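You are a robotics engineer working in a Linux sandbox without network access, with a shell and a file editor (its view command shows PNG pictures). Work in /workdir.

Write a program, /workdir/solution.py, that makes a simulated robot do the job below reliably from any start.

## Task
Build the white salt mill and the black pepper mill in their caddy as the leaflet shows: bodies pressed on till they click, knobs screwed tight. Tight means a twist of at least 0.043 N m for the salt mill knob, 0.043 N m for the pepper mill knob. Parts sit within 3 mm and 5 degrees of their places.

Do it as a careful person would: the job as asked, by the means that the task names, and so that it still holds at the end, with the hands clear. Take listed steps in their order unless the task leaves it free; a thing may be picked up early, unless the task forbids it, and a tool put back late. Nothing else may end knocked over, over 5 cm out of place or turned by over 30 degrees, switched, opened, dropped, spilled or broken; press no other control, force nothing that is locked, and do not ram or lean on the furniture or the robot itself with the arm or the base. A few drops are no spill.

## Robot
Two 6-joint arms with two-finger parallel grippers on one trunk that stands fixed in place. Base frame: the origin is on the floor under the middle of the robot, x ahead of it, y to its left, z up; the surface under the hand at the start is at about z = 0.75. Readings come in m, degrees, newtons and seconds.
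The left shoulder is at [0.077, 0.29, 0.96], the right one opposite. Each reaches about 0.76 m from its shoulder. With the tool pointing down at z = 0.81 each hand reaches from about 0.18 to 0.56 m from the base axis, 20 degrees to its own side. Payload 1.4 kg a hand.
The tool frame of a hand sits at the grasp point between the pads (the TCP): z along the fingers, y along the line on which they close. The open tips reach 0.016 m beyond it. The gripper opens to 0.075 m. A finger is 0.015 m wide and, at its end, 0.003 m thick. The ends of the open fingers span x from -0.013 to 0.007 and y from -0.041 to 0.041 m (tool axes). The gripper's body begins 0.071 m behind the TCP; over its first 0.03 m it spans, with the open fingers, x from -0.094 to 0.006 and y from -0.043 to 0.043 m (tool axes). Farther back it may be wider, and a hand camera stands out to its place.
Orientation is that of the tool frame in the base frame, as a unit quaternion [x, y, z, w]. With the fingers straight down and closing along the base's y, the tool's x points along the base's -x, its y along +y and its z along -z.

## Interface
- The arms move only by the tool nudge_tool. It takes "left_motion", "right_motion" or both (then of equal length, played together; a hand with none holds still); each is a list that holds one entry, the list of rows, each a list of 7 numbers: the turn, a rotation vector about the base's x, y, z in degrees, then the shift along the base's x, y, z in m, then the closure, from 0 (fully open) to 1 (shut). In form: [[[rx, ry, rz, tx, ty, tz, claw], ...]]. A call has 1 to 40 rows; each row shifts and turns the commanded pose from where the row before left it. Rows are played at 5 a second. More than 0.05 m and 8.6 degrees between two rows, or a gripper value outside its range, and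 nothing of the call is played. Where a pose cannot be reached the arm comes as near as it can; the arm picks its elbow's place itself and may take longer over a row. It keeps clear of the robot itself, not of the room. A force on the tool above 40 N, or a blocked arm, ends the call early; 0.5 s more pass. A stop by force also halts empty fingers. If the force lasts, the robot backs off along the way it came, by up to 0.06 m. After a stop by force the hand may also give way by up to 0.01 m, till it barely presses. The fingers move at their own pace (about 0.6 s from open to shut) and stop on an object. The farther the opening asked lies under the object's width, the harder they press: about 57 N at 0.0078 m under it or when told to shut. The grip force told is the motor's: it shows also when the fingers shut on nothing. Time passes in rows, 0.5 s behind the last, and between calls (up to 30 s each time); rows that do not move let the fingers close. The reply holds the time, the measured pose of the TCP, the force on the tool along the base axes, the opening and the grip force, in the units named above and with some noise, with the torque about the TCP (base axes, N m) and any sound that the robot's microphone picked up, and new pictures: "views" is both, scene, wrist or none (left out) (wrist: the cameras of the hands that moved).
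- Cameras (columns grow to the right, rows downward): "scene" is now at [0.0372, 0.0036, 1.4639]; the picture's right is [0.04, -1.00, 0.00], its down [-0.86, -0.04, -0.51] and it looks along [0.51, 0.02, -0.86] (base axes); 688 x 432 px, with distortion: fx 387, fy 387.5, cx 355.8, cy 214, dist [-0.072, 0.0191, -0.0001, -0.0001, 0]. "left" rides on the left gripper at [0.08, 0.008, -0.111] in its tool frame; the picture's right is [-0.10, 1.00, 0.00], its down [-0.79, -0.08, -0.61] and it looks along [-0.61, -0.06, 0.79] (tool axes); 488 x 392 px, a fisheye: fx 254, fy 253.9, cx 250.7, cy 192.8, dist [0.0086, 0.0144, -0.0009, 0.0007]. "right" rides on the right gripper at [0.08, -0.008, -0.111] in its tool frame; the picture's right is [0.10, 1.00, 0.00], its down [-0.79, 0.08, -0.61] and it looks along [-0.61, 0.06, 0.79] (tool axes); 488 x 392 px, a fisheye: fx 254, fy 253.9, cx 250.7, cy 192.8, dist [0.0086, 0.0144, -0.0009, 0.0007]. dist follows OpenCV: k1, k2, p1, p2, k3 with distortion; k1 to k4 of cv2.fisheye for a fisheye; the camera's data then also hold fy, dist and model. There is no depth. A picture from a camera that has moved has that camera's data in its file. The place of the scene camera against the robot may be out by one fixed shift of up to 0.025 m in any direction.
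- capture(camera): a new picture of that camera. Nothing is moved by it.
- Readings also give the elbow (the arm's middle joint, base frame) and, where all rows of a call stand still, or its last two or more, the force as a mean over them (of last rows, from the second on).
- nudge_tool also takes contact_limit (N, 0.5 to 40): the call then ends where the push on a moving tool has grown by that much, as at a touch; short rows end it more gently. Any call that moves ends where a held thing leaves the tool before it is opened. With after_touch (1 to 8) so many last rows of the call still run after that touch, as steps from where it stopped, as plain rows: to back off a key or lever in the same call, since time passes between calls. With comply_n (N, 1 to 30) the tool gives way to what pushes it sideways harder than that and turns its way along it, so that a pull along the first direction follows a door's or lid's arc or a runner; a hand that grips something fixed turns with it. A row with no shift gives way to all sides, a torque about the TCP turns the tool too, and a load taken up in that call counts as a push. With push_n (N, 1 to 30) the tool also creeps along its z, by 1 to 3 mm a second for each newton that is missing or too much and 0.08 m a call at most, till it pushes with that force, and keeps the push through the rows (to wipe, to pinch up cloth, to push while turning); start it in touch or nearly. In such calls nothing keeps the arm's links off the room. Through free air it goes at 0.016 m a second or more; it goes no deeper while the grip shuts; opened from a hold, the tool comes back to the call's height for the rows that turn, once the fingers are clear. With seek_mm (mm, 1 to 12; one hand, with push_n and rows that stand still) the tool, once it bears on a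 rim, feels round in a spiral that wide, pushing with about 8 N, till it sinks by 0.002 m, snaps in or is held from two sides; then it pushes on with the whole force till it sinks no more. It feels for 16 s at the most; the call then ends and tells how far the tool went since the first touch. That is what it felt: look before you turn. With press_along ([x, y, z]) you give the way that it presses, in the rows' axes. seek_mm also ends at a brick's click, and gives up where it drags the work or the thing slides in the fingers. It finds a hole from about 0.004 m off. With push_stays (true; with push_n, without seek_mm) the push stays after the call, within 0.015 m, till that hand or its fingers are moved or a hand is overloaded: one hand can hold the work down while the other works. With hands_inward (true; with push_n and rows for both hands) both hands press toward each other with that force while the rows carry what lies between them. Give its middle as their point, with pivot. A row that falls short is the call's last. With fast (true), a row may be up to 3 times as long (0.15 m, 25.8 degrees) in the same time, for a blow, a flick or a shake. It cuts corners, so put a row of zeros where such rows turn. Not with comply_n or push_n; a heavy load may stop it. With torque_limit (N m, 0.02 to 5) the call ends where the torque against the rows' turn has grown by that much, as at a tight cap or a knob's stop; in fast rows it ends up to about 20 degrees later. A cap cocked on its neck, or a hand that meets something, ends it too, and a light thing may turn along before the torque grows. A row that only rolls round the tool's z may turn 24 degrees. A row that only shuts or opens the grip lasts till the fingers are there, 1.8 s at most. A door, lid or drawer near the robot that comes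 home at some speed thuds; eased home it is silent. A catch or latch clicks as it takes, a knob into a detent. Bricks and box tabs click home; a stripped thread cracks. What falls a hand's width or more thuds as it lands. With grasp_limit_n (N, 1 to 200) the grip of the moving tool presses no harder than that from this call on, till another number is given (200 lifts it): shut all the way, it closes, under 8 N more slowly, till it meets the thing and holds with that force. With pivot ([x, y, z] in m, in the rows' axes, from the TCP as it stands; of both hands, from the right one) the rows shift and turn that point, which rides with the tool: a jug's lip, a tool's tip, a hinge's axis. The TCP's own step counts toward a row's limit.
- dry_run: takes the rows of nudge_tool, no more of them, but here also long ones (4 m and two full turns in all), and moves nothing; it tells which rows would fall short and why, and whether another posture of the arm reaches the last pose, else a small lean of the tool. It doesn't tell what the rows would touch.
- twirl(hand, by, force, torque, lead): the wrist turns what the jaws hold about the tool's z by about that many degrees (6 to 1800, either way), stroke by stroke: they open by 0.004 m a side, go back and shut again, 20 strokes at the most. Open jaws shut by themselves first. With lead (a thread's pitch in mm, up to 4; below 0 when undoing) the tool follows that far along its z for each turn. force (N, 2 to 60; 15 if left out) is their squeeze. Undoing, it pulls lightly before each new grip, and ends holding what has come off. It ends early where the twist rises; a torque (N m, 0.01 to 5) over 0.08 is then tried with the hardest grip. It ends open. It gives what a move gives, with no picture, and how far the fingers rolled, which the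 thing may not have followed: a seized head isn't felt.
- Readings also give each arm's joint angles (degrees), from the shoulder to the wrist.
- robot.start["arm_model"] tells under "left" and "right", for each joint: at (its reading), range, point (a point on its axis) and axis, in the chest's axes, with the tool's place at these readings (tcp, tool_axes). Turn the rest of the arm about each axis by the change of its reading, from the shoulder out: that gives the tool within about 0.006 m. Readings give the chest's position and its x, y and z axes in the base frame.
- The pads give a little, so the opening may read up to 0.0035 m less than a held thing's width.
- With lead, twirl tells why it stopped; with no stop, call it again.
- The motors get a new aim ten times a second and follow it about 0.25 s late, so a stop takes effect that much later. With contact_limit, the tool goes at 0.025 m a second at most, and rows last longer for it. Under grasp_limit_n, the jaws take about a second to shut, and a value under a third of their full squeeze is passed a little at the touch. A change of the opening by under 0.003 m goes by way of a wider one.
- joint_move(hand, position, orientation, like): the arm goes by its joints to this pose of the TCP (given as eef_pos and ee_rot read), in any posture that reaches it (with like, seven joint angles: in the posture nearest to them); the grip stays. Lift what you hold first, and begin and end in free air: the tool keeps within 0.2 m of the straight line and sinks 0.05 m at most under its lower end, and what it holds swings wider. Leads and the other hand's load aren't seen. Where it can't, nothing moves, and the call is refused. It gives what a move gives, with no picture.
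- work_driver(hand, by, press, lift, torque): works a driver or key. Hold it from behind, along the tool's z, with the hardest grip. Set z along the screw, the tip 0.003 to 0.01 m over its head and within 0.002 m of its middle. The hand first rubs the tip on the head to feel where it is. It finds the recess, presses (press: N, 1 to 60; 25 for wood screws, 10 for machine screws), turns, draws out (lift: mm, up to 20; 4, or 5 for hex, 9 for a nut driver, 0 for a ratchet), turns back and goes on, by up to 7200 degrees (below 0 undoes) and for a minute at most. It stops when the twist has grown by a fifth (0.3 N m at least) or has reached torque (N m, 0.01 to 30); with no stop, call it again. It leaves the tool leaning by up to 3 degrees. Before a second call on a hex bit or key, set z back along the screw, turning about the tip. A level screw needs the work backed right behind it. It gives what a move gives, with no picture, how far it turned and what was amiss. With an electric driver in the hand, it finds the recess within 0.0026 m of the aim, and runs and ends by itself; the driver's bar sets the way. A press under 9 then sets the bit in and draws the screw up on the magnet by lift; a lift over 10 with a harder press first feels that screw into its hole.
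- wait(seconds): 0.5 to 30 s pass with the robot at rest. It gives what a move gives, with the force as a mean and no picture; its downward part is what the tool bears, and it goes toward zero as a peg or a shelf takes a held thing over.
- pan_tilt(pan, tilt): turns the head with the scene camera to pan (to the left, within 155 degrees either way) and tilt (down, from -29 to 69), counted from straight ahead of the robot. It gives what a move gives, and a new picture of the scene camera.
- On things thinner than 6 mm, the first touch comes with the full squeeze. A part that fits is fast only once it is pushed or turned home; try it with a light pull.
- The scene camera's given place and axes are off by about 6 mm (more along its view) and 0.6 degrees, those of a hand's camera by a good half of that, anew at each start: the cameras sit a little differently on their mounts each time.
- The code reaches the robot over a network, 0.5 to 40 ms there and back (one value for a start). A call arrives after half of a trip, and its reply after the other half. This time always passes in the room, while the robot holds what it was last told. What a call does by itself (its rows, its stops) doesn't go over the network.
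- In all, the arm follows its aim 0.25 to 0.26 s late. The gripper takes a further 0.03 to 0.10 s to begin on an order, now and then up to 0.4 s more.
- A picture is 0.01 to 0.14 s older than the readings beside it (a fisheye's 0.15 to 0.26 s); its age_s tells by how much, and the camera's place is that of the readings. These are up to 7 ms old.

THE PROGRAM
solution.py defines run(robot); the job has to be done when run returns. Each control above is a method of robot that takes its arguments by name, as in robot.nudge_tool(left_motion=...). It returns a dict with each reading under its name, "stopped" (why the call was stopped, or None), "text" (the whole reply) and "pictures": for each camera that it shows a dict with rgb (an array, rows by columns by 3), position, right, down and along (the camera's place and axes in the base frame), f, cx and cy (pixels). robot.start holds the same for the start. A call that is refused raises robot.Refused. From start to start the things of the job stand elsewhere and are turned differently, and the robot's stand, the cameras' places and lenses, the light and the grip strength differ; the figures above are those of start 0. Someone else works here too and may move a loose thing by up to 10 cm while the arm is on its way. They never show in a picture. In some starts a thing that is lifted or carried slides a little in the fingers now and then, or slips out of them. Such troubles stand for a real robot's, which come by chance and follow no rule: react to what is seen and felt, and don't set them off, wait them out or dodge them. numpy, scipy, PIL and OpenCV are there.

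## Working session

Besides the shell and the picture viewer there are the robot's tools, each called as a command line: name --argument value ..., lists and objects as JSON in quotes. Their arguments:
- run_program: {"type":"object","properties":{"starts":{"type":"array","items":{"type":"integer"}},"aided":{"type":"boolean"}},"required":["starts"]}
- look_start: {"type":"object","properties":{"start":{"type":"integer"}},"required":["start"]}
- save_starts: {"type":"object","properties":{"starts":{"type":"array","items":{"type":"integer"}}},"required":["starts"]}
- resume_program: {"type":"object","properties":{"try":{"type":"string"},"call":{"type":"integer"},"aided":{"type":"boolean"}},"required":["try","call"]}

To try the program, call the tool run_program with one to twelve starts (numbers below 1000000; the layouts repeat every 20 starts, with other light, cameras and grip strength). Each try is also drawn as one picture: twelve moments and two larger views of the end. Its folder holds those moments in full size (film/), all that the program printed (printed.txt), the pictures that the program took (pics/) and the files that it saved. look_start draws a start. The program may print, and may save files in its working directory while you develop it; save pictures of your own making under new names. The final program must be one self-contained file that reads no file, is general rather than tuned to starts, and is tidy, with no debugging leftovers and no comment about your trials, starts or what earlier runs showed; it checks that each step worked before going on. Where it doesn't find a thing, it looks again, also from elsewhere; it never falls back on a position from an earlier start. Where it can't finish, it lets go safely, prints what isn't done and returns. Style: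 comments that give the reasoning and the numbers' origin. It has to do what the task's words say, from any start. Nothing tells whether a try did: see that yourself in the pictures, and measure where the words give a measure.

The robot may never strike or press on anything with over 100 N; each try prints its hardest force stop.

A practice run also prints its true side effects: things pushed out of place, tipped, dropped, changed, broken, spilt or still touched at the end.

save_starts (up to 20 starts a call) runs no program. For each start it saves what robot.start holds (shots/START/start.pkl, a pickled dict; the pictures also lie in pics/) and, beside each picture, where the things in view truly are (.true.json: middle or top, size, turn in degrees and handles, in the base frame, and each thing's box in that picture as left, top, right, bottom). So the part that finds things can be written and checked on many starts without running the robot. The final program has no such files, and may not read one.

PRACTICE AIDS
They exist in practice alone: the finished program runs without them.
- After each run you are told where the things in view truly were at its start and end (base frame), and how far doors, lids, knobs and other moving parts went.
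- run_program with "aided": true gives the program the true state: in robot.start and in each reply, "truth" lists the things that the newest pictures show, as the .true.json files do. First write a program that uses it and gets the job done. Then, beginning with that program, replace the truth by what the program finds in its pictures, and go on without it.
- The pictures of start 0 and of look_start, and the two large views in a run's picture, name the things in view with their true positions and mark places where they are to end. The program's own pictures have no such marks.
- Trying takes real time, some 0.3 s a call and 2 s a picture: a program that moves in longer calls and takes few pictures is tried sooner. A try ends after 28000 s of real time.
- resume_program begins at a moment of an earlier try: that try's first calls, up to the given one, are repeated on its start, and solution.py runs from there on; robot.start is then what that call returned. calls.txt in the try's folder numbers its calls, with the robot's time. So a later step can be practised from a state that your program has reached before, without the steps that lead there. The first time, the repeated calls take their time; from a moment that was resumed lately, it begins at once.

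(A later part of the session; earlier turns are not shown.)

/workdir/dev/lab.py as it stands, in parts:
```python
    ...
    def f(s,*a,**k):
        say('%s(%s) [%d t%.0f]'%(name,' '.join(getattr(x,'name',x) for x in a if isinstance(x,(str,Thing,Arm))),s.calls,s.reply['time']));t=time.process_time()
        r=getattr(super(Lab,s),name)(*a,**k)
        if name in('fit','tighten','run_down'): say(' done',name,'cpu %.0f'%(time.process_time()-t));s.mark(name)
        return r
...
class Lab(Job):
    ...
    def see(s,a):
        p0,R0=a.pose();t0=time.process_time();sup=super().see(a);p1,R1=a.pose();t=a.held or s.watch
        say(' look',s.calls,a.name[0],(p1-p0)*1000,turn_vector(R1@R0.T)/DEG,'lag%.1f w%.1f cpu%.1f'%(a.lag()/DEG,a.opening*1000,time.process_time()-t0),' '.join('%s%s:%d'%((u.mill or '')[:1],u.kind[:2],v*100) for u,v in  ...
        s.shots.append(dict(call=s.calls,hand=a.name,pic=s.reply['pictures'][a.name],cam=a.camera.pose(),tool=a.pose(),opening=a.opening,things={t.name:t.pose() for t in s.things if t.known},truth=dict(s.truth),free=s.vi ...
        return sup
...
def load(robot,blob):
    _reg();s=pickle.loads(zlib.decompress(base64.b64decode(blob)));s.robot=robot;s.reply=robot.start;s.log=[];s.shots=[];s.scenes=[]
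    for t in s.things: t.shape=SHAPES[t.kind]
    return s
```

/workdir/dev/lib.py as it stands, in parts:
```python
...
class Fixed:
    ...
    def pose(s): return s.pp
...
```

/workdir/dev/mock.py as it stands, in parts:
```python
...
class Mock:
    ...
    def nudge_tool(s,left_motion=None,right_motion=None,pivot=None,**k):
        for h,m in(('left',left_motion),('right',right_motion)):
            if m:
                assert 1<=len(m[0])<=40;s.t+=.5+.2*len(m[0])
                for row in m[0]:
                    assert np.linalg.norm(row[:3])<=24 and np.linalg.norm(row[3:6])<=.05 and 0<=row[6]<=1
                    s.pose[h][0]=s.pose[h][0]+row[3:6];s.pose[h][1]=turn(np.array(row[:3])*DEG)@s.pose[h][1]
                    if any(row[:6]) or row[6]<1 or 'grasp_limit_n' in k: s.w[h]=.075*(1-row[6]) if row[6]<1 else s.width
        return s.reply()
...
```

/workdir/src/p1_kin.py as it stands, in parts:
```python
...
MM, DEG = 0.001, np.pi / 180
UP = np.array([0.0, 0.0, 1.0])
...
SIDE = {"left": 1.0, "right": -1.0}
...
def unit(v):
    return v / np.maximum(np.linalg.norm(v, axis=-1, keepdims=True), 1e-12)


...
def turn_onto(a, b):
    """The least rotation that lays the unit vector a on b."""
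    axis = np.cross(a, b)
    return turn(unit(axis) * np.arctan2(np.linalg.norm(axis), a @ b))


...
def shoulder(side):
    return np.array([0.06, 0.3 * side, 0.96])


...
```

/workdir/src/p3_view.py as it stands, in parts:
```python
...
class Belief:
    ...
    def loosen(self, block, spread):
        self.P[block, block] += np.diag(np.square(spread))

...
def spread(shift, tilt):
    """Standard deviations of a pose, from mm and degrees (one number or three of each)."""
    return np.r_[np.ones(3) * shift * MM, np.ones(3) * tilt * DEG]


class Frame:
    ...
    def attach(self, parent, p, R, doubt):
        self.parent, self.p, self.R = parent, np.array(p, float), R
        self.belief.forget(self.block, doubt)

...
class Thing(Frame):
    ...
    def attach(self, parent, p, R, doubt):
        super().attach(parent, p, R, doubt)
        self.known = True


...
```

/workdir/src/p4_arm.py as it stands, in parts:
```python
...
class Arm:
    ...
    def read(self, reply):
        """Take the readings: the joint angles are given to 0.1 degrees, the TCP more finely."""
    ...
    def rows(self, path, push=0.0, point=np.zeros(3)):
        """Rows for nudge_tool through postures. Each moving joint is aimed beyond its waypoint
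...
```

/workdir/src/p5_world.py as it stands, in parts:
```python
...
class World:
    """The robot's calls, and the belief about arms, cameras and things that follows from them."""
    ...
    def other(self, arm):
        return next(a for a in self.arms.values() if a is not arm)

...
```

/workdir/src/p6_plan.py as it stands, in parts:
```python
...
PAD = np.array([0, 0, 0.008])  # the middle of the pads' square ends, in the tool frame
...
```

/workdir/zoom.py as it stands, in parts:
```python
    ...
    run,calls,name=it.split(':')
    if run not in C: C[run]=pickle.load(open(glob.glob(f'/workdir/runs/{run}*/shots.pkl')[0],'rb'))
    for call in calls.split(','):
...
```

run_program --starts '[0,1,2,3,5,6]' --aided true

```text
start 0: the program ran to its end; ended at 144 s after 53 calls; force stops 0; side effects: none; picture: runs/019_start0/film.png
truly, at the start (base frame, m): mill caddy middle [0.483, 0.021, 0.759], turned -98.0 degrees; salt mill foot middle [0.351, 0.375, 0.759], turned 117.0 degrees; salt grinder shaft middle [0.602, 0.116, 0.819], turned -85.0 degrees; salt grinder ring middle [0.374, 0.208, 0.757], turned 6.0 degrees; mill spring middle [0.466, 0.304, 0.758], turned -174.0 degrees; salt mill head middle [0.481, 0.175, 0.767], turned 67.0 degrees; pepper mill foot middle [0.404, -0.304, 0.759], turned -149.0 degrees; pepper grinder shaft middle [0.608, 0.056, 0.819], turned -85.0 degrees; pepper grinder ring middle [0.493, -0.243, 0.757], turned -154.0 degrees; mill spring middle [0.559, -0.175, 0.758], turned 142.0 degrees; pepper mill head middle [0.27, -0.086, 0.767], turned 156.0 degrees; salt mill body middle [0.324, 0.127, 0.794], turned -173.0 degrees; salt mill knob middle [0.503, 0.381, 0.758], turned -170.0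 degrees; pepper mill body middle [0.57, -0.123, 0.794], turned 95.0 degrees; pepper mill knob middle [0.483, -0.131, 0.758], turned 139.0 degrees; shaft holder middle [0.605, 0.086, 0.756], turned -85.0 degrees
truly, at the end (base frame, m): mill caddy middle [0.483, 0.021, 0.759], turned -98.0 degrees; salt mill foot middle [0.493, 0.063, 0.77], turned 79.0 degrees; salt grinder shaft middle [0.602, 0.116, 0.819], turned -85.0 degrees; salt grinder ring middle [0.374, 0.208, 0.757], turned 6.0 degrees; mill spring middle [0.466, 0.304, 0.758], turned -174.0 degrees; salt mill head middle [0.481, 0.175, 0.767], turned 67.0 degrees; pepper mill foot middle [0.404, -0.304, 0.759], turned -149.0 degrees; pepper grinder shaft middle [0.608, 0.056, 0.819], turned -85.0 degrees; pepper grinder ring middle [0.493, -0.243, 0.757], turned -154.0 degrees; mill spring middle [0.559, -0.175, 0.758], turned 142.0 degrees; pepper mill head middle [0.27, -0.086, 0.767], turned 156.0 degrees; salt mill body middle [0.324, 0.127, 0.794], turned -173.0 degrees; salt mill knob middle [0.503, 0.381, 0.758], turned -170.0 degrees; pepper mill body middle [0.57, -0.123, 0.794], turned 95.0 degrees; pepper mill knob middle [0.483, -0.131, 0.758], turned 139.0 degrees; juicer jug middle [0.504, -0.523, 0.78], turned -174.0 degrees
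SETBACK 46 the salt foot doesn't go in
SETBACK 50 no grip brings the salt foot to its mill
SETBACK 51 no grip brings the salt foot to its mill
SETBACK 52 no grip brings the salt foot to its mill
SETBACK 53 no grip brings the salt foot to its mill
FAILED 53 Setback('no grip brings the salt foot to its mill')

start 1: the program ran to its end; ended at 136 s after 54 calls; force stops 0; side effects: none; picture: runs/019_start1/film.png
truly, at the start (base frame, m): mill caddy middle [0.34, -0.107, 0.759], turned 167.0 degrees; salt mill foot middle [0.49, -0.027, 0.759], turned -98.0 degrees; salt grinder shaft middle [0.601, -0.163, 0.819], turned -107.0 degrees; salt grinder ring middle [0.37, 0.253, 0.757], turned -171.0 degrees; mill spring middle [0.383, -0.014, 0.758], turned -125.0 degrees; salt mill head middle [0.593, 0.054, 0.767], turned 131.0 degrees; pepper mill foot middle [0.363, -0.42, 0.759], turned -158.0 degrees; pepper grinder shaft middle [0.583, -0.22, 0.819], turned -107.0 degrees; pepper grinder ring middle [0.57, -0.051, 0.757], turned 27.0 degrees; mill spring middle [0.389, -0.212, 0.758], turned -160.0 degrees; pepper mill head middle [0.484, -0.355, 0.767], turned 155.0 degrees; salt mill body middle [0.475, 0.333, 0.794], turned -19.0 degrees; salt mill knob middle [0.66, 0.179, 0.758], turned -106.0 degrees; pepper mill body middle [0.486, -0.267, 0.794], turned -77.0 degrees; shaft holder middle [0.592, -0.192, 0.756], turned -107.0 degrees; pulp sweep middle [0.572, -0.506, 0.757], turned -40.0 degrees
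truly, at the end (base frame, m): mill caddy middle [0.34, -0.107, 0.759], turned 167.0 degrees; salt mill foot middle [0.382, -0.121, 0.77], turned -91.0 degrees; salt grinder shaft middle [0.601, -0.163, 0.819], turned -107.0 degrees; salt grinder ring middle [0.37, 0.253, 0.757], turned -171.0 degrees; mill spring middle [0.383, -0.014, 0.758], turned -125.0 degrees; salt mill head middle [0.593, 0.054, 0.767], turned 131.0 degrees; pepper mill foot middle [0.363, -0.42, 0.759], turned -158.0 degrees; pepper grinder shaft middle [0.583, -0.22, 0.819], turned -107.0 degrees; pepper grinder ring middle [0.57, -0.051, 0.757], turned 27.0 degrees; mill spring middle [0.389, -0.212, 0.758], turned -160.0 degrees; pepper mill head middle [0.484, -0.355, 0.767], turned 155.0 degrees; salt mill body middle [0.475, 0.333, 0.794], turned -19.0 degrees; salt mill knob middle [0.66, 0.179, 0.758], turned -106.0 degrees; pepper mill body middle [0.486, -0.267, 0.794], turned -77.0 degrees; pepper mill knob middle [0.56, -0.397, 0.758], turned 15.0 degrees
SETBACK 47 the salt foot doesn't go in
SETBACK 51 no grip brings the salt foot to its mill
SETBACK 52 no grip brings the salt foot to its mill
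SETBACK 53 no grip brings the salt foot to its mill
SETBACK 54 no grip brings the salt foot to its mill
FAILED 54 Setback('no grip brings the salt foot to its mill')

start 2: the program ran to its end; ended at 148 s after 59 calls; force stops 0; side effects: none; picture: runs/019_start2/film.png
truly, at the start (base frame, m): mill caddy middle [0.493, -0.043, 0.759], turned -92.0 degrees; salt mill foot middle [0.535, 0.314, 0.759], turned -156.0 degrees; salt grinder shaft middle [0.609, 0.098, 0.819], turned -77.0 degrees; salt grinder ring middle [0.372, 0.391, 0.757], turned 4.0 degrees; mill spring middle [0.485, 0.14, 0.758], turned 82.0 degrees; salt mill head middle [0.328, 0.1, 0.767], turned -28.0 degrees; pepper mill foot middle [0.487, -0.236, 0.759], turned 139.0 degrees; pepper grinder shaft middle [0.622, 0.04, 0.819], turned -77.0 degrees; pepper grinder ring middle [0.407, -0.34, 0.757], turned 103.0 degrees; pepper mill head middle [0.649, -0.104, 0.767], turned 175.0 degrees; salt mill body middle [0.447, 0.319, 0.794], turned 58.0 degrees; pepper mill body middle [0.337, -0.002, 0.794], turned -5.0 degrees; pepper mill knob middle [0.387, -0.131, 0.758], turned -97.0 degrees; shaft holder middle [0.616, 0.069, 0.756], turned -77.0 degrees
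truly, at the end (base frame, m): mill caddy middle [0.493, -0.043, 0.759], turned -92.0 degrees; salt mill foot middle [0.499, -0.001, 0.77], turned -28.0 degrees; salt grinder shaft middle [0.609, 0.098, 0.819], turned -77.0 degrees; salt grinder ring middle [0.372, 0.391, 0.757], turned 4.0 degrees; mill spring middle [0.485, 0.14, 0.758], turned 82.0 degrees; salt mill head middle [0.328, 0.1, 0.767], turned -28.0 degrees; pepper mill foot middle [0.487, -0.236, 0.759], turned 139.0 degrees; pepper grinder shaft middle [0.622, 0.04, 0.819], turned -77.0 degrees; pepper grinder ring middle [0.407, -0.34, 0.757], turned 103.0 degrees; mill spring middle [0.649, -0.3, 0.758], turned 44.0 degrees; pepper mill head middle [0.649, -0.104, 0.767], turned 175.0 degrees; salt mill body middle [0.447, 0.319, 0.794], turned 58.0 degrees; salt mill knob middle [0.564, 0.23, 0.758], turned -11.0 degrees; pepper mill body middle [0.337, -0.002, 0.794], turned -5.0 degrees; pepper mill knob middle [0.387, -0.131, 0.758], turned -97.0 degrees; juicer jug middle [0.504, -0.523, 0.78], turned -174.0 degrees
SETBACK 52 the salt foot doesn't go in
SETBACK 56 no grip brings the salt foot to its mill
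SETBACK 57 no grip brings the salt foot to its mill
SETBACK 58 no grip brings the salt foot to its mill
SETBACK 59 no grip brings the salt foot to its mill
FAILED 59 Setback('no grip brings the salt foot to its mill')

start 3: the program ran to its end; ended at 178 s after 76 calls; force stops 0; side effects: none; picture: runs/019_start3/film.png
truly, at the start (base frame, m): mill caddy middle [0.553, -0.242, 0.759], turned -169.0 degrees; salt mill foot middle [0.557, 0.29, 0.759], turned 177.0 degrees; salt grinder shaft middle [0.488, -0.002, 0.819], turned -96.0 degrees; salt grinder ring middle [0.611, 0.176, 0.757], turned 111.0 degrees; mill spring middle [0.598, 0.08, 0.758], turned -75.0 degrees; salt mill head middle [0.372, 0.019, 0.767], turned 129.0 degrees; pepper mill foot middle [0.309, -0.133, 0.759], turned -108.0 degrees; pepper grinder shaft middle [0.482, -0.061, 0.819], turned -96.0 degrees; pepper grinder ring middle [0.395, -0.254, 0.757], turned -99.0 degrees; mill spring middle [0.507, -0.158, 0.758], turned -58.0 degrees; pepper mill head middle [0.407, 0.131, 0.767], turned 76.0 degrees; salt mill body middle [0.392, -0.08, 0.794], turned 176.0 degrees; salt mill knob middle [0.523, 0.161, 0.758], turned -135.0 degrees; pepper mill body middle [0.475, -0.371, 0.794], turned 23.0 degrees; pepper mill knob middle [0.562, -0.332, 0.758], turned -13.0 degrees; juicer jug middle [0.504, -0.623, 0.78], turned -174.0 degrees
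truly, at the end (base frame, m): mill caddy middle [0.554, -0.242, 0.759], turned -169.0 degrees; salt mill foot middle [0.596, -0.239, 0.77], turned 87.0 degrees; salt grinder shaft middle [0.488, -0.002, 0.819], turned -96.0 degrees; salt grinder ring middle [0.611, 0.176, 0.757], turned 111.0 degrees; salt mill head middle [0.372, 0.019, 0.767], turned 129.0 degrees; pepper mill foot middle [0.309, -0.133, 0.759], turned -108.0 degrees; pepper grinder shaft middle [0.482, -0.061, 0.819], turned -96.0 degrees; pepper grinder ring middle [0.395, -0.254, 0.757], turned -99.0 degrees; mill spring middle [0.507, -0.158, 0.758], turned -58.0 degrees; pepper mill head middle [0.407, 0.131, 0.767], turned 76.0 degrees; salt mill body middle [0.392, -0.08, 0.794], turned 176.0 degrees; salt mill knob middle [0.523, 0.161, 0.758], turned -135.0 degrees; pepper mill body middle [0.475, -0.371, 0.794], turned 23.0 degrees; pepper mill knob middle [0.562, -0.332, 0.758], turned -13.0 degrees
SETBACK 69 the salt foot doesn't go in
SETBACK 73 no grip brings the salt foot to its mill
SETBACK 74 no grip brings the salt foot to its mill
SETBACK 75 no grip brings the salt foot to its mill
SETBACK 76 no grip brings the salt foot to its mill
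FAILED 76 Setback('no grip brings the salt foot to its mill')

start 5: the program ran to its end; ended at 147 s after 58 calls; force stops 0; side effects: none; picture: runs/019_start5/film.png
truly, at the start (base frame, m): mill caddy middle [0.488, -0.098, 0.759], turned -3.0 degrees; salt mill foot middle [0.577, 0.204, 0.759], turned -87.0 degrees; salt grinder shaft middle [0.648, 0.073, 0.819], turned -78.0 degrees; salt grinder ring middle [0.335, 0.251, 0.757], turned -48.0 degrees; mill spring middle [0.502, 0.104, 0.758], turned -36.0 degrees; salt mill head middle [0.533, 0.046, 0.767], turned 30.0 degrees; pepper mill foot middle [0.535, -0.277, 0.759], turned -101.0 degrees; pepper grinder shaft middle [0.66, 0.014, 0.819], turned -78.0 degrees; pepper grinder ring middle [0.577, -0.184, 0.757], turned 103.0 degrees; mill spring middle [0.627, -0.199, 0.758], turned -126.0 degrees; pepper mill head middle [0.305, -0.201, 0.767], turned -164.0 degrees; salt mill body middle [0.377, 0.039, 0.794], turned 107.0 degrees; salt mill knob middle [0.326, 0.159, 0.758], turned 30.0 degrees; pepper mill body middle [0.734, -0.287, 0.794], turned -25.0 degrees; pepper mill knob middle [0.407, -0.323, 0.758], turned -172.0 degrees; shaft holder middle [0.654, 0.043, 0.756], turned -78.0 degrees
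truly, at the end (base frame, m): mill caddy middle [0.488, -0.098, 0.759], turned -3.0 degrees; salt mill foot middle [0.445, -0.092, 0.77], turned -109.0 degrees; salt grinder shaft middle [0.648, 0.073, 0.819], turned -78.0 degrees; salt grinder ring middle [0.335, 0.251, 0.757], turned -48.0 degrees; mill spring middle [0.502, 0.104, 0.758], turned -36.0 degrees; salt mill head middle [0.533, 0.046, 0.767], turned 30.0 degrees; pepper mill foot middle [0.535, -0.277, 0.759], turned -101.0 degrees; pepper grinder shaft middle [0.66, 0.014, 0.819], turned -78.0 degrees; pepper grinder ring middle [0.577, -0.184, 0.757], turned 103.0 degrees; mill spring middle [0.627, -0.199, 0.758], turned -126.0 degrees; pepper mill head middle [0.305, -0.201, 0.767], turned -164.0 degrees; salt mill body middle [0.377, 0.039, 0.794], turned 107.0 degrees; salt mill knob middle [0.326, 0.159, 0.758], turned 30.0 degrees; pepper mill body middle [0.734, -0.287, 0.794], turned -25.0 degrees; pepper mill knob middle [0.407, -0.323, 0.758], turned -172.0 degrees
SETBACK 51 the salt foot doesn't go in
SETBACK 55 no grip brings the salt foot to its mill
SETBACK 56 no grip brings the salt foot to its mill
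SETBACK 57 no grip brings the salt foot to its mill
SETBACK 58 no grip brings the salt foot to its mill
FAILED 58 Setback('no grip brings the salt foot to its mill')

start 6: the program ran to its end; ended at 142 s after 53 calls; force stops 0; side effects: none; picture: runs/019_start6/film.png
truly, at the start (base frame, m): mill caddy middle [0.434, 0.102, 0.759], turned 0.0 degrees; salt mill foot middle [0.678, 0.198, 0.759], turned -154.0 degrees; salt grinder shaft middle [0.663, 0.083, 0.819], turned -80.0 degrees; salt grinder ring middle [0.588, 0.283, 0.757], turned -179.0 degrees; mill spring middle [0.559, 0.188, 0.758], turned -167.0 degrees; salt mill head middle [0.457, 0.292, 0.767], turned -75.0 degrees; pepper mill foot middle [0.495, -0.216, 0.759], turned 32.0 degrees; pepper grinder shaft middle [0.674, 0.024, 0.819], turned -80.0 degrees; pepper grinder ring middle [0.636, -0.061, 0.757], turned -35.0 degrees; mill spring middle [0.435, -0.11, 0.758], turned 160.0 degrees; pepper mill head middle [0.664, -0.186, 0.767], turned 143.0 degrees; salt mill body middle [0.633, 0.395, 0.794], turned -63.0 degrees; salt mill knob middle [0.485, 0.378, 0.758], turned -129.0 degrees; pepper mill body middle [0.543, -0.063, 0.794], turned -97.0 degrees; pepper mill knob middle [0.52, 0.026, 0.758], turned -62.0 degrees; pulp sweep middle [0.622, -0.356, 0.757], turned -40.0 degrees
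truly, at the end (base frame, m): mill caddy middle [0.435, 0.102, 0.759], turned 0.0 degrees; salt mill foot middle [0.392, 0.106, 0.77], turned -169.0 degrees; salt grinder shaft middle [0.663, 0.083, 0.819], turned -80.0 degrees; salt grinder ring middle [0.588, 0.283, 0.757], turned -179.0 degrees; mill spring middle [0.559, 0.188, 0.758], turned -167.0 degrees; salt mill head middle [0.457, 0.292, 0.767], turned -75.0 degrees; pepper mill foot middle [0.495, -0.216, 0.759], turned 32.0 degrees; pepper grinder shaft middle [0.674, 0.024, 0.819], turned -80.0 degrees; pepper grinder ring middle [0.636, -0.061, 0.757], turned -35.0 degrees; mill spring middle [0.435, -0.11, 0.758], turned 160.0 degrees; pepper mill head middle [0.664, -0.186, 0.767], turned 143.0 degrees; salt mill body middle [0.633, 0.395, 0.794], turned -63.0 degrees; salt mill knob middle [0.485, 0.378, 0.758], turned -129.0 degrees; pepper mill body middle [0.543, -0.063, 0.794], turned -97.0 degrees; pepper mill knob middle [0.52, 0.026, 0.758], turned -62.0 degrees; juicer jug middle [0.554, -0.473, 0.78], turned -174.0 degrees
SETBACK 46 the salt foot doesn't go in
SETBACK 50 no grip brings the salt foot to its mill
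SETBACK 51 no grip brings the salt foot to its mill
SETBACK 52 no grip brings the salt foot to its mill
SETBACK 53 no grip brings the salt foot to its mill
FAILED 53 Setback('no grip brings the salt foot to its mill')
```

```bash
cd /workdir; cut -c1-200 runs/019_start0/log.txt | sed -n 17,62p; grep -h "look" runs/019_start[1235]/log.txt | sed -n '7,16p' | cut -c1-200
```

```text
found pepper knob [0.483, -0.131, 0.758] 139.0
 look 4 l [-0.1 -2.8  0.6] [ 1.3 -3.1 -0.1] lag0.5 w75.1 cpu1.8  
 look 5 l [ 1.7 -0.  -1.6] [-0.  -0.4  0. ] lag0.2 w75.1 cpu1.2  
 look 6 l [-1.1 -0.1  0.6] [ 0.3 -0.1 -0.2] lag0.5 w75.1 cpu1.1  
rest(left) [6 t18]
 look 8 r [-3.3 -2.9 -0.3] [ 0.9  1.8 -5.7] lag0.2 w74.9 cpu1.5  
 look 9 r [ 0.1 -0.1 -1. ] [-0.2 -0.1 -0. ] lag0.3 w74.9 cpu0.8  
 look 10 r [0.2 3.4 0.4] [0.5 0.2 0.3] lag0.3 w74.9 cpu0.6  
fit(salt foot) [10 t35]
take(left salt foot) [10 t35]
surround left salt foot lean 10 yaw 15 [10]
rest(right) [10 t35]
 look 12 l [-5.5 -3.2  1.3] [-0.6  0.1 -0.2] lag0.6 w75.1 cpu0.5 sfo:83 | salt foot err [-1.  -0.   0.5] tilt 0/0.0
 look 13 l [ 0.2 -0.4 -0.7] [-0.1  0.1  0. ] lag0.4 w75.1 cpu0.4 sfo:82 | salt foot err [-1.   0.   0.5] tilt 0/0.0
  steer 2 [ 0.7 -0.   0.9] [ 0.3  0.2 -0.1]
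 look 17 l [-1.3  0.5 -0.5] [0.  0.2 0.2] lag0.4 w50.1 cpu0.3 sfo:82 | salt foot err [-0.8 -0.1 -0. ] tilt 0/0.3 inhand [-0.1 -0.2 10.9]
carry(left) [17 t51]
 look 18 l [-0.1 -0.2 -1.6] [-0. -0. -0.] lag0.9 w50.1 cpu0.5 sfo:84 | salt foot err [-0.6  0.1 -0.7] tilt 1/0.8 inhand [ 0.   0.1 10.1]
enter(left) [18 t56]
 look 19 l [ 0.9  0.  -0.2] [ 0.1 -0.2  0. ] lag0.3 w50.1 cpu0.3 sfo:81 | salt foot err [-0.5 -0.3 -0.5] tilt 1/0.5 inhand [ 0.2  0.3 10.4]
  steer 4 [ 1.3 -0.2  0.6] [-0.1 -0.1 -0.1]
 look 24 l [ 0.6 -0.5  0.4] [-0.  -0.2 -0.1] lag1.5 w50.1 cpu0.3 sfo:86 | salt foot err [ 0.1 -0.5 -1.4] tilt 0/0.5 inhand [0.6 0.3 9.4]
 look 25 l [-0.5 -0.2 -0.9] [ 0.   0.1 -0. ] lag0.6 w50.1 cpu0.3 sfo:86 | salt foot err [-0.6 -0.  -1.2] tilt 0/0.0 inhand [-0.1  0.2  9.7]
  steer 2 [ 0.2 -0.2  1.1] [0.2 0.5 0.3]
 look 28 l [ 0.2 -0.8  0.1] [-0.1 -0.1 -0.1] lag1.2 w50.1 cpu0.3 sfo:85 | salt foot err [-0.5  0.3 -0.5] tilt 0/0.6 inhand [ 0.  -0.1 10.4]
 look 29 l [-0.   0.2 -0.4] [0.  0.  0.1] lag0.7 w50.1 cpu0.3 sfo:84 | salt foot err [-0.5  0.2 -0.6] tilt 1/0.9 inhand [-0.  -0.1 10.3]
  steer 3 [ 0.3 -0.2 -0.9] [-0.  -0.1 -0.7]
 look 33 l [ 0.4 -0.4  0.4] [-0.  -0.1 -0.1] lag0.9 w50.1 cpu0.3 sfo:79 | salt foot err [-0.4 -0.4 -1.4] tilt 0/0.2 inhand [0.1 0.4 9.4]
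 look 34 l [-0.2 -0.1 -1. ] [ 0.1 -0.  -0.2] lag0.6 w50.1 cpu0.3 sfo:85 | salt foot err [-0.7 -0.5 -1.6] tilt 0/0.2 inhand [-0.   0.7  9.3]
  steer 0 [ 0.4 -0.3  0.5] [0.1 0.1 0. ]
 look 35 l [0.7 0.  0.9] [-0.1 -0.1  0.2] lag1.1 w50.1 cpu0.4 sfo:83 | salt foot err [-0.3 -0.7 -0.7] tilt 0/0.7 inhand [ 0.6  0.7 10.1]
 look 36 l [-0.6  0.4 -0.7] [0.1 0.1 0. ] lag0.4 w50.1 cpu0.4 sfo:84 | salt foot err [-0.6 -0.6 -0.7] tilt 1/0.2 inhand [ 0.2  0.7 10.2]
  steer 1 [-0.  -0.1 -0.1] [ 0.  -0.   0.1]
 look 38 l [ 0.4 -0.4  0.8] [-0.1 -0.1  0.1] lag1.2 w50.1 cpu0.3 sfo:83 | salt foot err [ 0.  -0.7 -1.3] tilt 0/0.3 inhand [0.7 0.6 9.4]
 look 39 l [ 0.4 -0.1 -0.1] [-0.  -0.1 -0. ] lag0.4 w50.1 cpu0.3 sfo:84 | salt foot err [-0.7 -0.2 -0.8] tilt 0/0.6 inhand [ 0.   0.4 10. ]
  steer 4 [ 1.  -0.5  1.1] [0.1 0.1 0.2]
 look 44 l [ 0.3 -0.2  0.7] [-0.1 -0.1  0. ] lag0.6 w50.1 cpu0.5 sfo:85 | salt foot err [-0.1 -0.  -0.7] tilt 1/0.9 inhand [ 0.5 -0.  10.1]
 look 45 l [-0.1 -0.  -0.2] [ 0.   0.  -0.1] lag0.2 w50.1 cpu0.5 sfo:85 | salt foot err [-0.7 -0.3 -1. ] tilt 0/0.1 inhand [-0.1  0.4  9.8]
  steer 0 [0.3 0.  1.1] [ 0.1 -0.1 -0. ]
 look 46 l [0.4 0.4 0.2] [ 0. -0.  0.] lag1.3 w50.1 cpu0.4 sfo:84 | salt foot err [-0.1 -0.9 -1.1] tilt 0/0.3 inhand [0.7 0.8 9.6]
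SETBACK 46 the salt foot doesn't go in
back_off() [46 t95]
 look 48 l [ 0.6  0.6 -0.2] [-0.  -0.   0.1] lag0.3 w74.9 cpu0.8 sfo:85 | salt foot err [ 0.2 -0.5 -0.4] tilt 0/0.4
rest(left) [48 t99]
fit(salt foot) [50 t104]
hand_over(salt foot) [50 t104]
 look 11 r [ 1.7 -1.6  0.6] [-0.2  0.1 -0.1] lag1.1 w75.1 cpu0.6 sfo:83 | salt foot err [-0.9 -0.3  0.5] tilt 0/0.0
 look 12 r [ 0.2 -0.1  0.3] [-0.1 -0.  -0. ] lag0.4 w75.1 cpu0.5 sfo:80 | salt foot err [-0.9 -0.3  0.5] tilt 0/0.0
 look 15 r [-1.2  0.5 -0.8] [-0.   0.2  0.2] lag0.2 w51.0 cpu0.4 sfo:82 | salt foot err [-1.3 -0.1  0.8] tilt 0/0.3 inhand [-1.1 -0.4  7.9]
 look 16 r [ 0.8  1.2 -2.4] [-0.1 -0.1  0. ] lag0.2 w51.0 cpu0.4 sfo:84 | salt foot err [-1.  -0.1 -1.4] tilt 0/0.4 inhand [-1.1 -0.3  5.7]
 look 17 r [ 0.2 -0.  -0.1] [-0.1 -0.1  0.1] lag0.2 w51.0 cpu0.3 sfo:82 | salt foot err [-0.1 -0.4 -1. ] tilt 0/0.2 inhand [-0.4  0.3  6. ]
 look 18 r [0.3 0.  0.4] [ 0.  -0.1 -0. ] lag1.5 w51.0 cpu0.3 sfo:82 | salt foot err [-0.2 -0.6 -1. ] tilt 0/0.2 inhand [-0.6  0.4  6. ]
 look 19 r [-0.6 -0.2 -1. ] [-0.   0.1  0. ] lag0.6 w51.0 cpu0.4 sfo:81 ssp:38 | salt foot err [-0.3 -0.6 -0.9] tilt 1/0.8 inhand [-0.7  0.4  6.1]
 look 22 r [0.8 0.3 0.7] [ 0.1 -0.2 -0. ] lag1.7 w51.0 cpu0.2 sfo:83 | salt foot err [-0.4 -1.  -0.8] tilt 1/0.1 inhand [-1.   0.7  6.2]
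 look 23 r [-0.3 -0.2 -0.4] [-0.   0.1 -0. ] lag0.2 w51.0 cpu0.3 sfo:81 ssp:39 | salt foot err [ 0.5 -0.1 -1.7] tilt 1/0.7 inhand [0.1 0.4 5.2]
 look 26 r [ 0.4 -0.   0.1] [ 0. -0. -0.] lag1.0 w51.0 cpu0.3 sfo:81 | salt foot err [-0.4 -0.6 -1.7] tilt 0/0.5 inhand [-1.   0.4  5.3]
```

```bash
cd /workdir; cat > tmp/q.py <<'E'
exec(open('/workdir/dev/lib.py').read())
S=pickle.load(open('runs/019_start0/shots.pkl','rb'))
for sh in S[8:16]:
    print(sh['call'],sh['things']['caddy'][0]*1000,sh['things']['salt foot'][0]*1000,sh['truth']['salt foot']['centre'],sh['truth']['caddy']['foot_top_z'],sh['tool'][0]*1000)
E
python3 tmp/q.py; sed -n 20,30p runs/019_start0/calls.txt | cut -c1-300
```

```text
17 [482.9   21.12 750.  ] [348.23 375.91 784.47] [0.349, 0.376, 0.794] [0.75, 0.768] [347.05 375.52 804.71]
18 [482.9   21.07 750.  ] [489.31  66.08 791.81] [0.49, 0.066, 0.802] [0.75, 0.768] [488.53  66.43 812.03]
19 [482.89  21.05 750.  ] [490.44  63.79 767.  ] [0.491, 0.064, 0.777] [0.75, 0.768] [489.48  64.11 787.29]
24 [482.89  21.03 750.  ] [495.16  61.48 767.11] [0.495, 0.062, 0.778] [0.75, 0.768] [493.91  61.97 787.37]
25 [482.98  21.05 750.  ] [494.38  61.98 773.26] [0.495, 0.062, 0.784] [0.75, 0.768] [493.29  62.4  793.52]
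28 [482.96  21.03 750.  ] [495.62  61.2  766.96] [0.496, 0.061, 0.777] [0.75, 0.768] [494.34  61.72 787.2 ]
29 [482.92  21.04 750.  ] [495.58  61.17 772.92] [0.496, 0.061, 0.783] [0.75, 0.768] [494.24  61.72 793.14]
33 [482.9   21.01 750.  ] [493.59  62.63 763.07] [0.494, 0.063, 0.774] [0.75, 0.768] [492.44  63.03 783.32]
20 59.4 s nudge_tool
21 60.1 s nudge_tool
22 60.8 s nudge_tool
23 61.5 s nudge_tool
24 63.3 s nudge_tool
25 65.1 s nudge_tool
26 66.2 s nudge_tool
27 67.1 s nudge_tool
28 68.8 s nudge_tool
29 70.7 s nudge_tool
30 71.7 s nudge_tool
```

```bash
cd /workdir; cat > tmp/q.py <<'E'
exec(open('/workdir/dev/lib.py').read())
for st in (0,1,2,3,5,6):
  S=pickle.load(open(f'runs/019_start{st}/shots.pkl','rb'));out=[]
  for sh in S:
    p,R=sh['things']['caddy'];w=p+R@[-.043,.004,.0104];f=sh['things']['salt foot'][0];d=(f-w)*1000
    if np.hypot(*d[:2])<9 and d[2]<20:
        u=unit((w-shoulder(SIDE[sh['hand']]))*[1,1,0]);out.append('%.1f,%.1f,%.1f(%.1f)'%(d@u,d@np.cross(UP,u),d[2],sh['truth']['salt foot']['centre'][2]*1000-770))
  print(st,'reach %.2f'%np.linalg.norm((w-shoulder(SIDE[sh['hand']]))[:2]),' '.join(out))
E
python3 tmp/q.py; grep -h "surround" runs/019*/log.txt
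```

```text
0 reach 0.49 -2.5,-0.5,6.6(7.0) 2.7,-0.3,6.7(8.0) 1.7,-0.3,12.9(14.0) 3.2,-0.4,6.6(7.0) 3.2,-0.4,12.5(13.0) 0.7,-0.0,2.7(4.0) 0.5,-0.1,9.5(11.0) 3.3,0.0,6.4(7.0) -0.9,0.2,7.4(8.0) 1.2,0.1,5.8(7.0) 4.1,-0.2,14.3(15.0) 3.7,-0.2,6.4(7.0) 0.3,0.2,10.1(11.0) 1.2,-0.1,6.0(7.0) 0.5,-0.1,-0.3(0.0)
1 reach 0.37 0.1,0.1,11.1(12.0) -0.1,0.0,6.1(7.0) -2.6,0.1,8.2(9.0) 0.7,0.1,6.3(7.0) -4.3,0.4,8.4(10.0) 1.5,0.1,6.4(8.0) -2.0,0.3,8.9(10.0) 0.5,0.1,6.3(8.0) -0.8,0.2,9.0(10.0) 0.4,0.0,6.3(8.0) -2.0,0.0,8.3(9.0) 2.2,-0.0,6.3(8.0) -0.5,0.4,11.2(12.0) 1.2,0.1,6.3(8.0) 0.5,0.4,-0.7(0.0)
2 reach 0.53 1.7,-1.0,12.1(13.0) 3.4,-0.6,5.9(7.0) -0.8,-0.6,8.6(10.0) 0.8,0.6,3.9(5.0) -0.1,0.3,7.2(8.0) 0.2,0.1,3.8(5.0) -2.1,0.3,6.4(7.0) 0.1,0.2,3.9(5.0) 0.2,0.0,13.4(14.0) 0.9,0.3,3.8(5.0) -2.6,0.2,8.9(10.0) 0.9,-0.1,3.6(5.0) -2.6,-0.5,8.8(10.0) 0.3,0.3,3.8(5.0) 0.3,0.3,-0.0(0.0)
3 reach 0.54 -1.0,-1.5,8.6(10.0) 1.1,0.6,4.9(7.0) -1.6,0.2,8.1(10.0) 1.3,-0.0,5.3(7.0) -1.9,0.1,11.0(13.0) 1.2,-0.2,5.3(7.0) -3.3,-0.0,10.2(13.0) 3.1,-0.1,5.7(7.0) -2.0,0.1,13.1(15.0) -0.7,0.1,5.2(7.0) 1.5,1.0,14.5(16.0) -1.5,0.6,5.1(7.0) -0.7,0.7,10.7(12.0) -0.7,-0.5,5.1(7.0) -0.2,-0.6,-1.6(0.0)
5 reach 0.55 3.7,-1.5,15.7(14.0) -1.0,0.1,6.6(7.0) -1.0,0.0,8.1(9.0) -1.1,1.2,6.4(7.0) -2.2,-0.3,10.0(11.0) -1.5,0.1,6.4(7.0) -2.6,0.2,9.9(11.0) 1.7,0.5,6.5(7.0) 0.5,0.1,13.1(14.0) 2.0,-0.4,6.4(8.0) -1.5,-0.4,6.8(8.0) 3.6,-0.5,6.4(7.0) -0.4,-0.8,8.5(10.0) -0.6,-0.1,6.4(7.0) -0.7,-0.2,-0.2(0.0)
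6 reach 0.38 -1.1,-0.7,9.3(10.0) 0.5,-0.3,5.3(6.0) -1.0,0.5,10.9(12.0) 0.5,0.1,5.1(6.0) -0.7,0.5,10.7(12.0) 0.5,0.1,5.2(6.0) -0.7,0.3,10.3(11.0) 1.0,-0.0,5.2(6.0) -1.0,-0.2,10.7(12.0) 0.8,-0.2,5.1(6.0) -2.1,-0.1,9.1(10.0) 0.7,-0.1,5.2(6.0) -2.0,-0.1,10.3(12.0) 1.0,0.1,5.1(6.0) 0.5,-0.0,-0.7(0.0)
surround left salt foot lean 10 yaw 15 [10]
surround right salt foot lean 10 yaw 23 [10]
surround left salt foot lean -5 yaw -52 [10]
surround left salt foot lean 10 yaw 0 [10]
surround right salt foot lean 20 yaw 60 [22]
surround left salt foot lean 20 yaw -8 [10]
surround left salt foot lean 40 yaw -15 [10]
```

```bash
cd /workdir; for s in 1 5 6; do grep -A8 "^surround" runs/019_start$s/log.txt | cut -c1-170; done; cat > tmp/q.py <<'E'
exec(open('/workdir/dev/lib.py').read())
for st in (0,1,2,3,5,6):
  S=pickle.load(open(f'runs/019_start{st}/shots.pkl','rb'));out=[]
  for sh in S:
    if sh['held']:
        p,R=sh['tool'];f,Q=sh['things']['salt foot'];tips=(np.array([[5.5,0,14.7],[-6.5,0,14.1]])*MM@R.T+p-f)@Q[:,2]
        out.append('%.1f'%(tips.min()*1000))
  print(st,' '.join(out))
E
python3 tmp/q.py
```

```text
surround right salt foot lean 10 yaw 23 [10]
 look 11 r [ 1.7 -1.6  0.6] [-0.2  0.1 -0.1] lag1.1 w75.1 cpu0.6 sfo:83 | salt foot err [-0.9 -0.3  0.5] tilt 0/0.0
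 look 12 r [ 0.2 -0.1  0.3] [-0.1 -0.  -0. ] lag0.4 w75.1 cpu0.5 sfo:80 | salt foot err [-0.9 -0.3  0.5] tilt 0/0.0
  steer 1 [-0.5 -0.6 -0.5] [-0.2  0.3  0.1]
 look 15 r [-1.2  0.5 -0.8] [-0.   0.2  0.2] lag0.2 w51.0 cpu0.4 sfo:82 | salt foot err [-1.3 -0.1  0.8] tilt 0/0.3 inhand [-1.1 -0.4  7.9]
carry(right) [15 t46]
 look 16 r [ 0.8  1.2 -2.4] [-0.1 -0.1  0. ] lag0.2 w51.0 cpu0.4 sfo:84 | salt foot err [-1.  -0.1 -1.4] tilt 0/0.4 inhand [-1.1 -0.3  5.7]
enter(right) [16 t50]
 look 17 r [ 0.2 -0.  -0.1] [-0.1 -0.1  0.1] lag0.2 w51.0 cpu0.3 sfo:82 | salt foot err [-0.1 -0.4 -1. ] tilt 0/0.2 inhand [-0.4  0.3  6. ]
surround left salt foot lean 20 yaw -8 [10]
rest(right) [10 t32]
 look 12 l [0.5 0.6 0.8] [-0.2 -0.3 -0.1] lag0.4 w74.9 cpu0.4 sfo:86 | salt foot err [-0.9  0.8  0.5] tilt 0/0.0
 look 13 l [ 0.7 -0.1  0.4] [-0.  -0.1 -0.1] lag0.2 w74.9 cpu0.5 sfo:83 | salt foot err [-0.9  0.8  0.5] tilt 0/0.0
  steer 1 [ 0.6  0.2 -0.7] [-0.3  0.1 -0.2]
 look 16 l [-0.5 -0.8 -0.7] [ 0.   0.1 -0.2] lag0.2 w50.5 cpu0.4 sfo:80 | salt foot err [-0.4  1.1 -0.4] tilt 0/0.2 inhand [-0.6 -1.1  7.4]
carry(left) [16 t48]
 look 17 l [ 0.6 -1.1 -1.1] [ 0.1 -0.2 -0.1] lag0.7 w50.5 cpu0.5 sfo:86 | salt foot err [-0.2 -0.6 -1.1] tilt 1/0.4 inhand [-0.1  0.6  6.7]
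enter(left) [17 t52]
surround left salt foot lean 40 yaw -15 [10]
rest(right) [10 t31]
 look 12 l [0.3 1.6 0. ] [0.2 0.  0.1] lag0.2 w74.8 cpu0.5 sfo:84 | salt foot err [-0.2 -0.   0.5] tilt 0/0.0
 look 13 l [-0.9  0.5 -0.5] [-0.1 -0.   0. ] lag-0.0 w74.8 cpu0.4 sfo:73 | salt foot err [-0.3  0.1  0.5] tilt 0/0.0
  steer 1 [-0.4  0.7 -0.2] [ 0.1 -0.1  0.1]
 look 16 l [-1.  -0.7 -1.5] [ 0.   0.3 -0. ] lag0.2 w51.2 cpu0.4 sfo:77 | salt foot err [-0.5  0.4  0.2] tilt 1/1.1 inhand [ 1.5 -0.3  9.8]
carry(left) [16 t48]
 look 17 l [ 0.  -0.4 -1.4] [ 0.2 -0.1  0. ] lag0.3 w51.2 cpu0.4 sfo:74 | salt foot err [-2.1  0.7 -0.7] tilt 0/0.1 inhand [-0.2  0.4  9.9]
enter(left) [17 t53]
0 4.8 4.8 4.9 4.9 4.9 4.8 4.8 4.8 4.8 4.8 4.8 4.8 4.8 4.8 4.8 4.8
1 0.9 0.9 0.9 0.9 0.9 0.9 0.9 0.9 0.9 0.9 0.9 0.9 0.8 0.8 0.8 0.8
2 4.0 3.8 3.8 3.8 3.8 3.8 3.8 3.8 3.8 3.8 3.8 3.8 3.8 3.8 3.8 3.8
3 4.4 4.4 4.3 4.3 2.3 2.2 2.2 2.2 2.2 2.1 2.1 2.1 2.1 2.1 2.1 2.1 2.1 2.1 2.1 2.1
5 1.0 1.1 1.1 1.1 1.1 1.1 1.1 1.2 1.2 1.2 1.1 1.1 1.2 1.2 1.2 1.2
6 3.0 2.9 2.8 2.8 2.8 2.8 2.7 2.7 2.7 2.7 2.7 2.7 2.7 2.7 2.7 2.7
```

```bash
cd /workdir; cat > tmp/q.py <<'E'
exec(open('/workdir/dev/lib.py').read())
for st,h,a,b in ((1,'right',11,30),(5,'left',12,24)):
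  L=pickle.load(open(f'runs/019_start{st}/log.pkl','rb'))
  for k in range(a,b):
    r=L[k];rows=np.array(r['args'][h+'_motion'][0]);print(st,k,r['time'],len(rows),'cmd',rows[:,3:6].sum(0)*1000,'moved',(np.array(r[h+'_eef_pos'])-L[k-1][h+'_eef_pos'])*1000,'dq',(np.array(r[h+'_joint angles'])-L[k-1][h+'_joint angles'])[[0,1,3,4,5,6]],r[h+'_grip_width'],r['args'].get('views',''))
E
python3 tmp/q.py
```

```text
1 11 37.9 9 cmd [ -17.   172.2 -150.2] moved [ -15.5  171.1 -135.5] dq [ 21.4  33.7 -28.9   7.1  14.7  39.1] 0.0751 wrist
1 12 40.7 8 cmd [ -3.1   3.1 -45.8] moved [ -1.5   1.3 -44.5] dq [ 0.1  2.9  4.6 -7.1 -0.3  0.1] 0.0751 wrist
1 13 41.9 1 cmd [ 3.6 -1.5 -3.3] moved [ 1.8 -0.1 -3.9] dq [-0.1  0.5  0.1 -0.8  0.  -0.1] 0.0751 
1 14 44.3 4 cmd [0. 0. 0.] moved [ 0.4  1.5 -1.6] dq [ 0.1  0.3 -0.3 -0.2 -0.1 -0.2] 0.051 
1 15 46.4 8 cmd [ 3.5  2.8 56.5] moved [ 0.5 -0.2 36.8] dq [ 0.  -2.5 -3.6  6.   0.   0. ] 0.051 wrist
1 16 49.9 11 cmd [-106.5  -96.1   -0.5] moved [-106.7  -95.     6. ] dq [ -3.4 -32.4  56.4 -23.9  -1.8  -9.9] 0.051 wrist
1 17 52.0 6 cmd [ -6.7  -3.8 -33.5] moved [ -2.5  -1.2 -21.5] dq [ 0.   2.4  2.  -3.9 -0.3 -0.2] 0.051 wrist
1 18 54.4 7 cmd [ -0.5   0.2 -12. ] moved [-0.3 -0.2 -5.5] dq [ 0.   0.7  0.3 -1.   0.   0. ] 0.051 wrist
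1 19 56.2 5 cmd [ 5.9  3.3 26.5] moved [-1.5 -0.8  3.4] dq [ 0.  -0.3 -0.5  1.4  0.   0. ] 0.051 wrist
1 20 57.3 1 cmd [-0.5  0.1 -9.5] moved [ 0.   0.  -0.7] dq [ 0.   0.1  0.  -0.1  0.1  0. ] 0.051 
1 21 58.1 1 cmd [ 0.3 -0.4 -0.7] moved [2.  1.9 0.1] dq [ 0.1  0.   0.  -0.6  0.  -0.1] 0.051 
1 22 59.6 5 cmd [ -5.7  -2.4 -16.3] moved [ 0.1 -0.6 -2.7] dq [-0.2  0.4  0.2 -0.5 -0.2  0.1] 0.051 wrist
1 23 61.4 5 cmd [ 2.4  0.9 24.6] moved [-4.  -2.   3.7] dq [ 0.  -0.9  0.4  0.9 -0.1  0. ] 0.051 wrist
1 24 62.4 1 cmd [ 3.1  1.4 -7.2] moved [ 2.4  0.9 -0.8] dq [ 0.1  0.1  0.  -0.6  0.1 -0.7] 0.051 
1 25 63.2 1 cmd [-0.4  0.7 -0.8] moved [1.1 2.  0.7] dq [ 0.2 -0.1  0.1 -0.5  0.1  0.4] 0.051 
1 26 64.9 6 cmd [ -5.5  -2.7 -17.2] moved [ 1.2 -0.5 -3.3] dq [-0.3  0.5  0.1 -0.6 -0.2  0. ] 0.051 wrist
1 27 66.7 5 cmd [ 6.1  2.9 27.3] moved [-2.6 -1.2  3.8] dq [ 0.1 -0.3 -0.7  1.9  0.1  0.3] 0.051 wrist
1 28 67.8 1 cmd [-0.3 -0.6 -8.9] moved [ 0.8 -0.1 -0.4] dq [-0.1  0.1  0.1 -0.3  0.  -0.3] 0.051 
1 29 68.5 1 cmd [ 0.   0.6 -0.4] moved [1.3 1.1 0. ] dq [ 0.1  0.   0.  -0.3  0.   0.2] 0.051 
5 12 39.6 15 cmd [ 381.1 -128.8 -189.4] moved [ 374.1 -126.5 -185.8] dq [ 20.   72.8 -53.2 -40.3   1.   11.8] 0.0749 wrist
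5 13 42.2 8 cmd [ -6.5   0.8 -45.5] moved [  0.4  -0.3 -39.6] dq [ 0.   3.5  2.6 -5.9  0.   0.3] 0.0749 wrist
5 14 43.4 1 cmd [ 2.3  0.6 -2.9] moved [ 0.2  0.3 -5.5] dq [-0.1  0.6  0.2 -0.7 -0.2 -0.3] 0.0749 
5 15 45.6 4 cmd [0. 0. 0.] moved [-0.3  0.4 -2.2] dq [ 0.   0.4 -0.2  0.   0.1 -0.1] 0.0505 
5 16 47.7 8 cmd [ 5.5 -0.6 55.4] moved [ 0.1  1.  34.7] dq [-0.1 -2.9 -2.8  5.8  0.   0. ] 0.0505 wrist
5 17 51.8 13 cmd [-133.8 -298.6   -7.9] moved [-131.7 -298.7   11.7] dq [ 35.5   9.4 -20.9  12.3   4.   12.5] 0.0505 wrist
5 18 54.0 6 cmd [ 2.6 -0.7 -5.1] moved [  1.9  -0.9 -17.4] dq [-0.2 -0.4  4.9 -5.6 -0.5  0. ] 0.0505 wrist
5 19 55.2 1 cmd [ -5.6   6.4 -24.2] moved [-0.6  2.4 -7.4] dq [ 0.1  0.6  0.5 -0.5  0.1 -2. ] 0.0505 
5 20 56.0 1 cmd [-0.1 -0.5 10. ] moved [-0.9  0.8  0.7] dq [-0.1 -0.1  0.1  0.3  0.   0. ] 0.0505 
5 21 57.8 6 cmd [  2.6   3.1 -20.6] moved [-0.2  0.5 -1.9] dq [-0.1 -0.4  1.1 -0.8  0.   1.3] 0.0505 wrist
5 22 59.8 5 cmd [-2.3 -1.8 16.5] moved [-0.2 -0.2  2.1] dq [ 0.   0.  -0.5  0.5  0.   0.3] 0.0505 wrist
5 23 61.0 1 cmd [ 2.4 -2.5  5.7] moved [ 1.4 -1.8  1.3] dq [ 0.   0.  -0.1 -0.3  0.6  2.9] 0.0505 
```

```bash
cd /workdir; cat > dev/replay.py <<'E'
# vision-only replay of a logged run
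exec(open('/workdir/dev/lib.py').read())
def picture(run,call,name,meta):
    return dict(meta,rgb=cv2.imread(f'{run}/pics/{call:03d}_{name}.png')[...,::-1].copy())
def replay(run,setup=None,each=None,last=10**9):
    run=glob.glob(f'/workdir/runs/{run}*')[0];L=pickle.load(open(run+'/log.pkl','rb'));S={sh['call']:sh for sh in pickle.load(open(run+'/shots.pkl','rb'))}
    w=World(type('R',(),dict(start=L[0])));T={};first=S[min(S)]
    for n,(p,R) in first['things'].items():
        t=T[n]=Thing(w.belief,n.split()[-1],n.split()[0] if ' ' in n else None);w.things.append(t)
        t.attach(None,p,R,spread(np.array([1.5,1.5,0]),np.array([0,0,.7 if t.mill is None else 0])))
    w.T=T
    if setup: setup(w)
    for k,r in enumerate(L):
        if k>last: break
        if not k: continue
        for a in w.arms.values(): a.read(r)
        if 'grasp_limit_n' in r['args'] and k+1 in S and S[k+1]['held']:
            arm=w.arms[S[k+1]['hand']];thing=T[S[k+1]['held']]
            (p, R), (origin, axes) = thing.pose(), arm.pose()
            p, R = (p - origin) @ axes, axes.T @ R
            height = (PAD - p) @ R[:, 2];middle = (p + height * R[:, 2]) * [1, 0, 1]
            R = turn_onto(R[:, 2], unit(R[:, 2] * [1, 0, 1])) @ R
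            thing.attach(arm, middle - height * R[:, 2], R, spread(np.array([1.0, 0.4, 0.8]), np.array([0.5, 1.0, 0.3])));arm.held=thing
        if k in S:
            sh=S[k];arm=w.arms[sh['hand']];arm.resting=False;w.other(arm).resting=True
            if arm.held and not sh['held']:
                t=arm.held;arm.held=None;t.attach(None,*sh['things'][t.name],spread(np.array([1,1,.3]),0))
            w.reply=dict(r,pictures={arm.name:picture(run,k,arm.name,sh['pic'])});sup=w.see(arm)
            if each: each(w,k,sh,sup)
    return w
E
cat > tmp/q.py <<'E'
exec(open('/workdir/dev/replay.py').read())
for st in sys.argv[1:]:
    errs=[]
    def setup(w):
        for n in('caddy','holder'): w.belief.loosen(w.T[n].block,spread(np.array([0,0,2]),0))
    def each(w,k,sh,sup):
        if sh['held']: errs.append((w.T[sh['held']].pose()[0][2]+.0095-sh['truth'][sh['held']]['centre'][2])*1000)
    w=replay(f'019_start{st}',setup,each,40)
    print(st,[(n,round((w.T[n].pose()[0][2]-.75)*1000,1),round(np.sqrt(np.diag(w.belief.P)[w.T[n].block][2])*1000,1)) for n in('caddy','holder')],np.array(errs).round(1))
E
export OMP_NUM_THREADS=1; python3 tmp/q.py 0 1 2 & python3 tmp/q.py 3 5 6; wait
```

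```text
Traceback (most recent call last):
  File "/workdir/tmp/q.py", line 8, in <module>
    w=replay(f'019_start{st}',setup,each,40)
  File "<string>", line 12, in replay
  File "/workdir/tmp/q.py", line 5, in setup
    for n in('caddy','holder'): w.belief.loosen(w.T[n].block,spread(np.array([0,0,2]),0))
                                                ~~~^^^
KeyError: 'holder'
[ WARN:0@2.875] global loadsave.cpp:275 findDecoder imread_('/workdir/runs/019_start0/pics/006_left.png'): can't open/read file: check file path/integrity
Traceback (most recent call last):
  File "/workdir/tmp/q.py", line 8, in <module>
    w=replay(f'019_start{st}',setup,each,40)
  File "<string>", line 28, in replay
  File "<string>", line 4, in picture
TypeError: 'NoneType' object is not subscriptable
```

```bash
cd /workdir; ls runs/019_start0/pics | grep png | tr '\n' ' '; du -sh runs; df -h . | tail -1; grep "not in view\|other" runs/019*/log.txt | cut -c1-150
```

```text
000_left.png 000_right.png 000_scene.png 003_scene.png 004_left.png 005_left.png 007_left.png 010_right.png 012_right.png 013_right.png 016_left.png 018_left.png 023_left.png 024_left.png 026_left.png 032_left.png 033_left.png 037_left.png 038_left.png 043_left.png 044_left.png 045_left.png 047_left.png 049_left.png 050_left.png 056_left.png 057_left.png 059_left.png 061_left.png 064_scene.png 065_scene.png 066_scene.png 067_scene.png 1.2G	runs
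/dev/vda        252G  2.7G   79G   4% /
runs/019_start0/log.txt:other juicer jug [0.504, -0.523, 0.78] [0.161, 0.129, 0.06]
runs/019_start2/log.txt:other juicer jug [0.504, -0.523, 0.78] [0.161, 0.129, 0.06]
runs/019_start3/log.txt:not in view holder
runs/019_start6/log.txt:other juicer jug [0.554, -0.473, 0.78] [0.161, 0.129, 0.06]
runs/019_start6/log.txt:not in view holder
```

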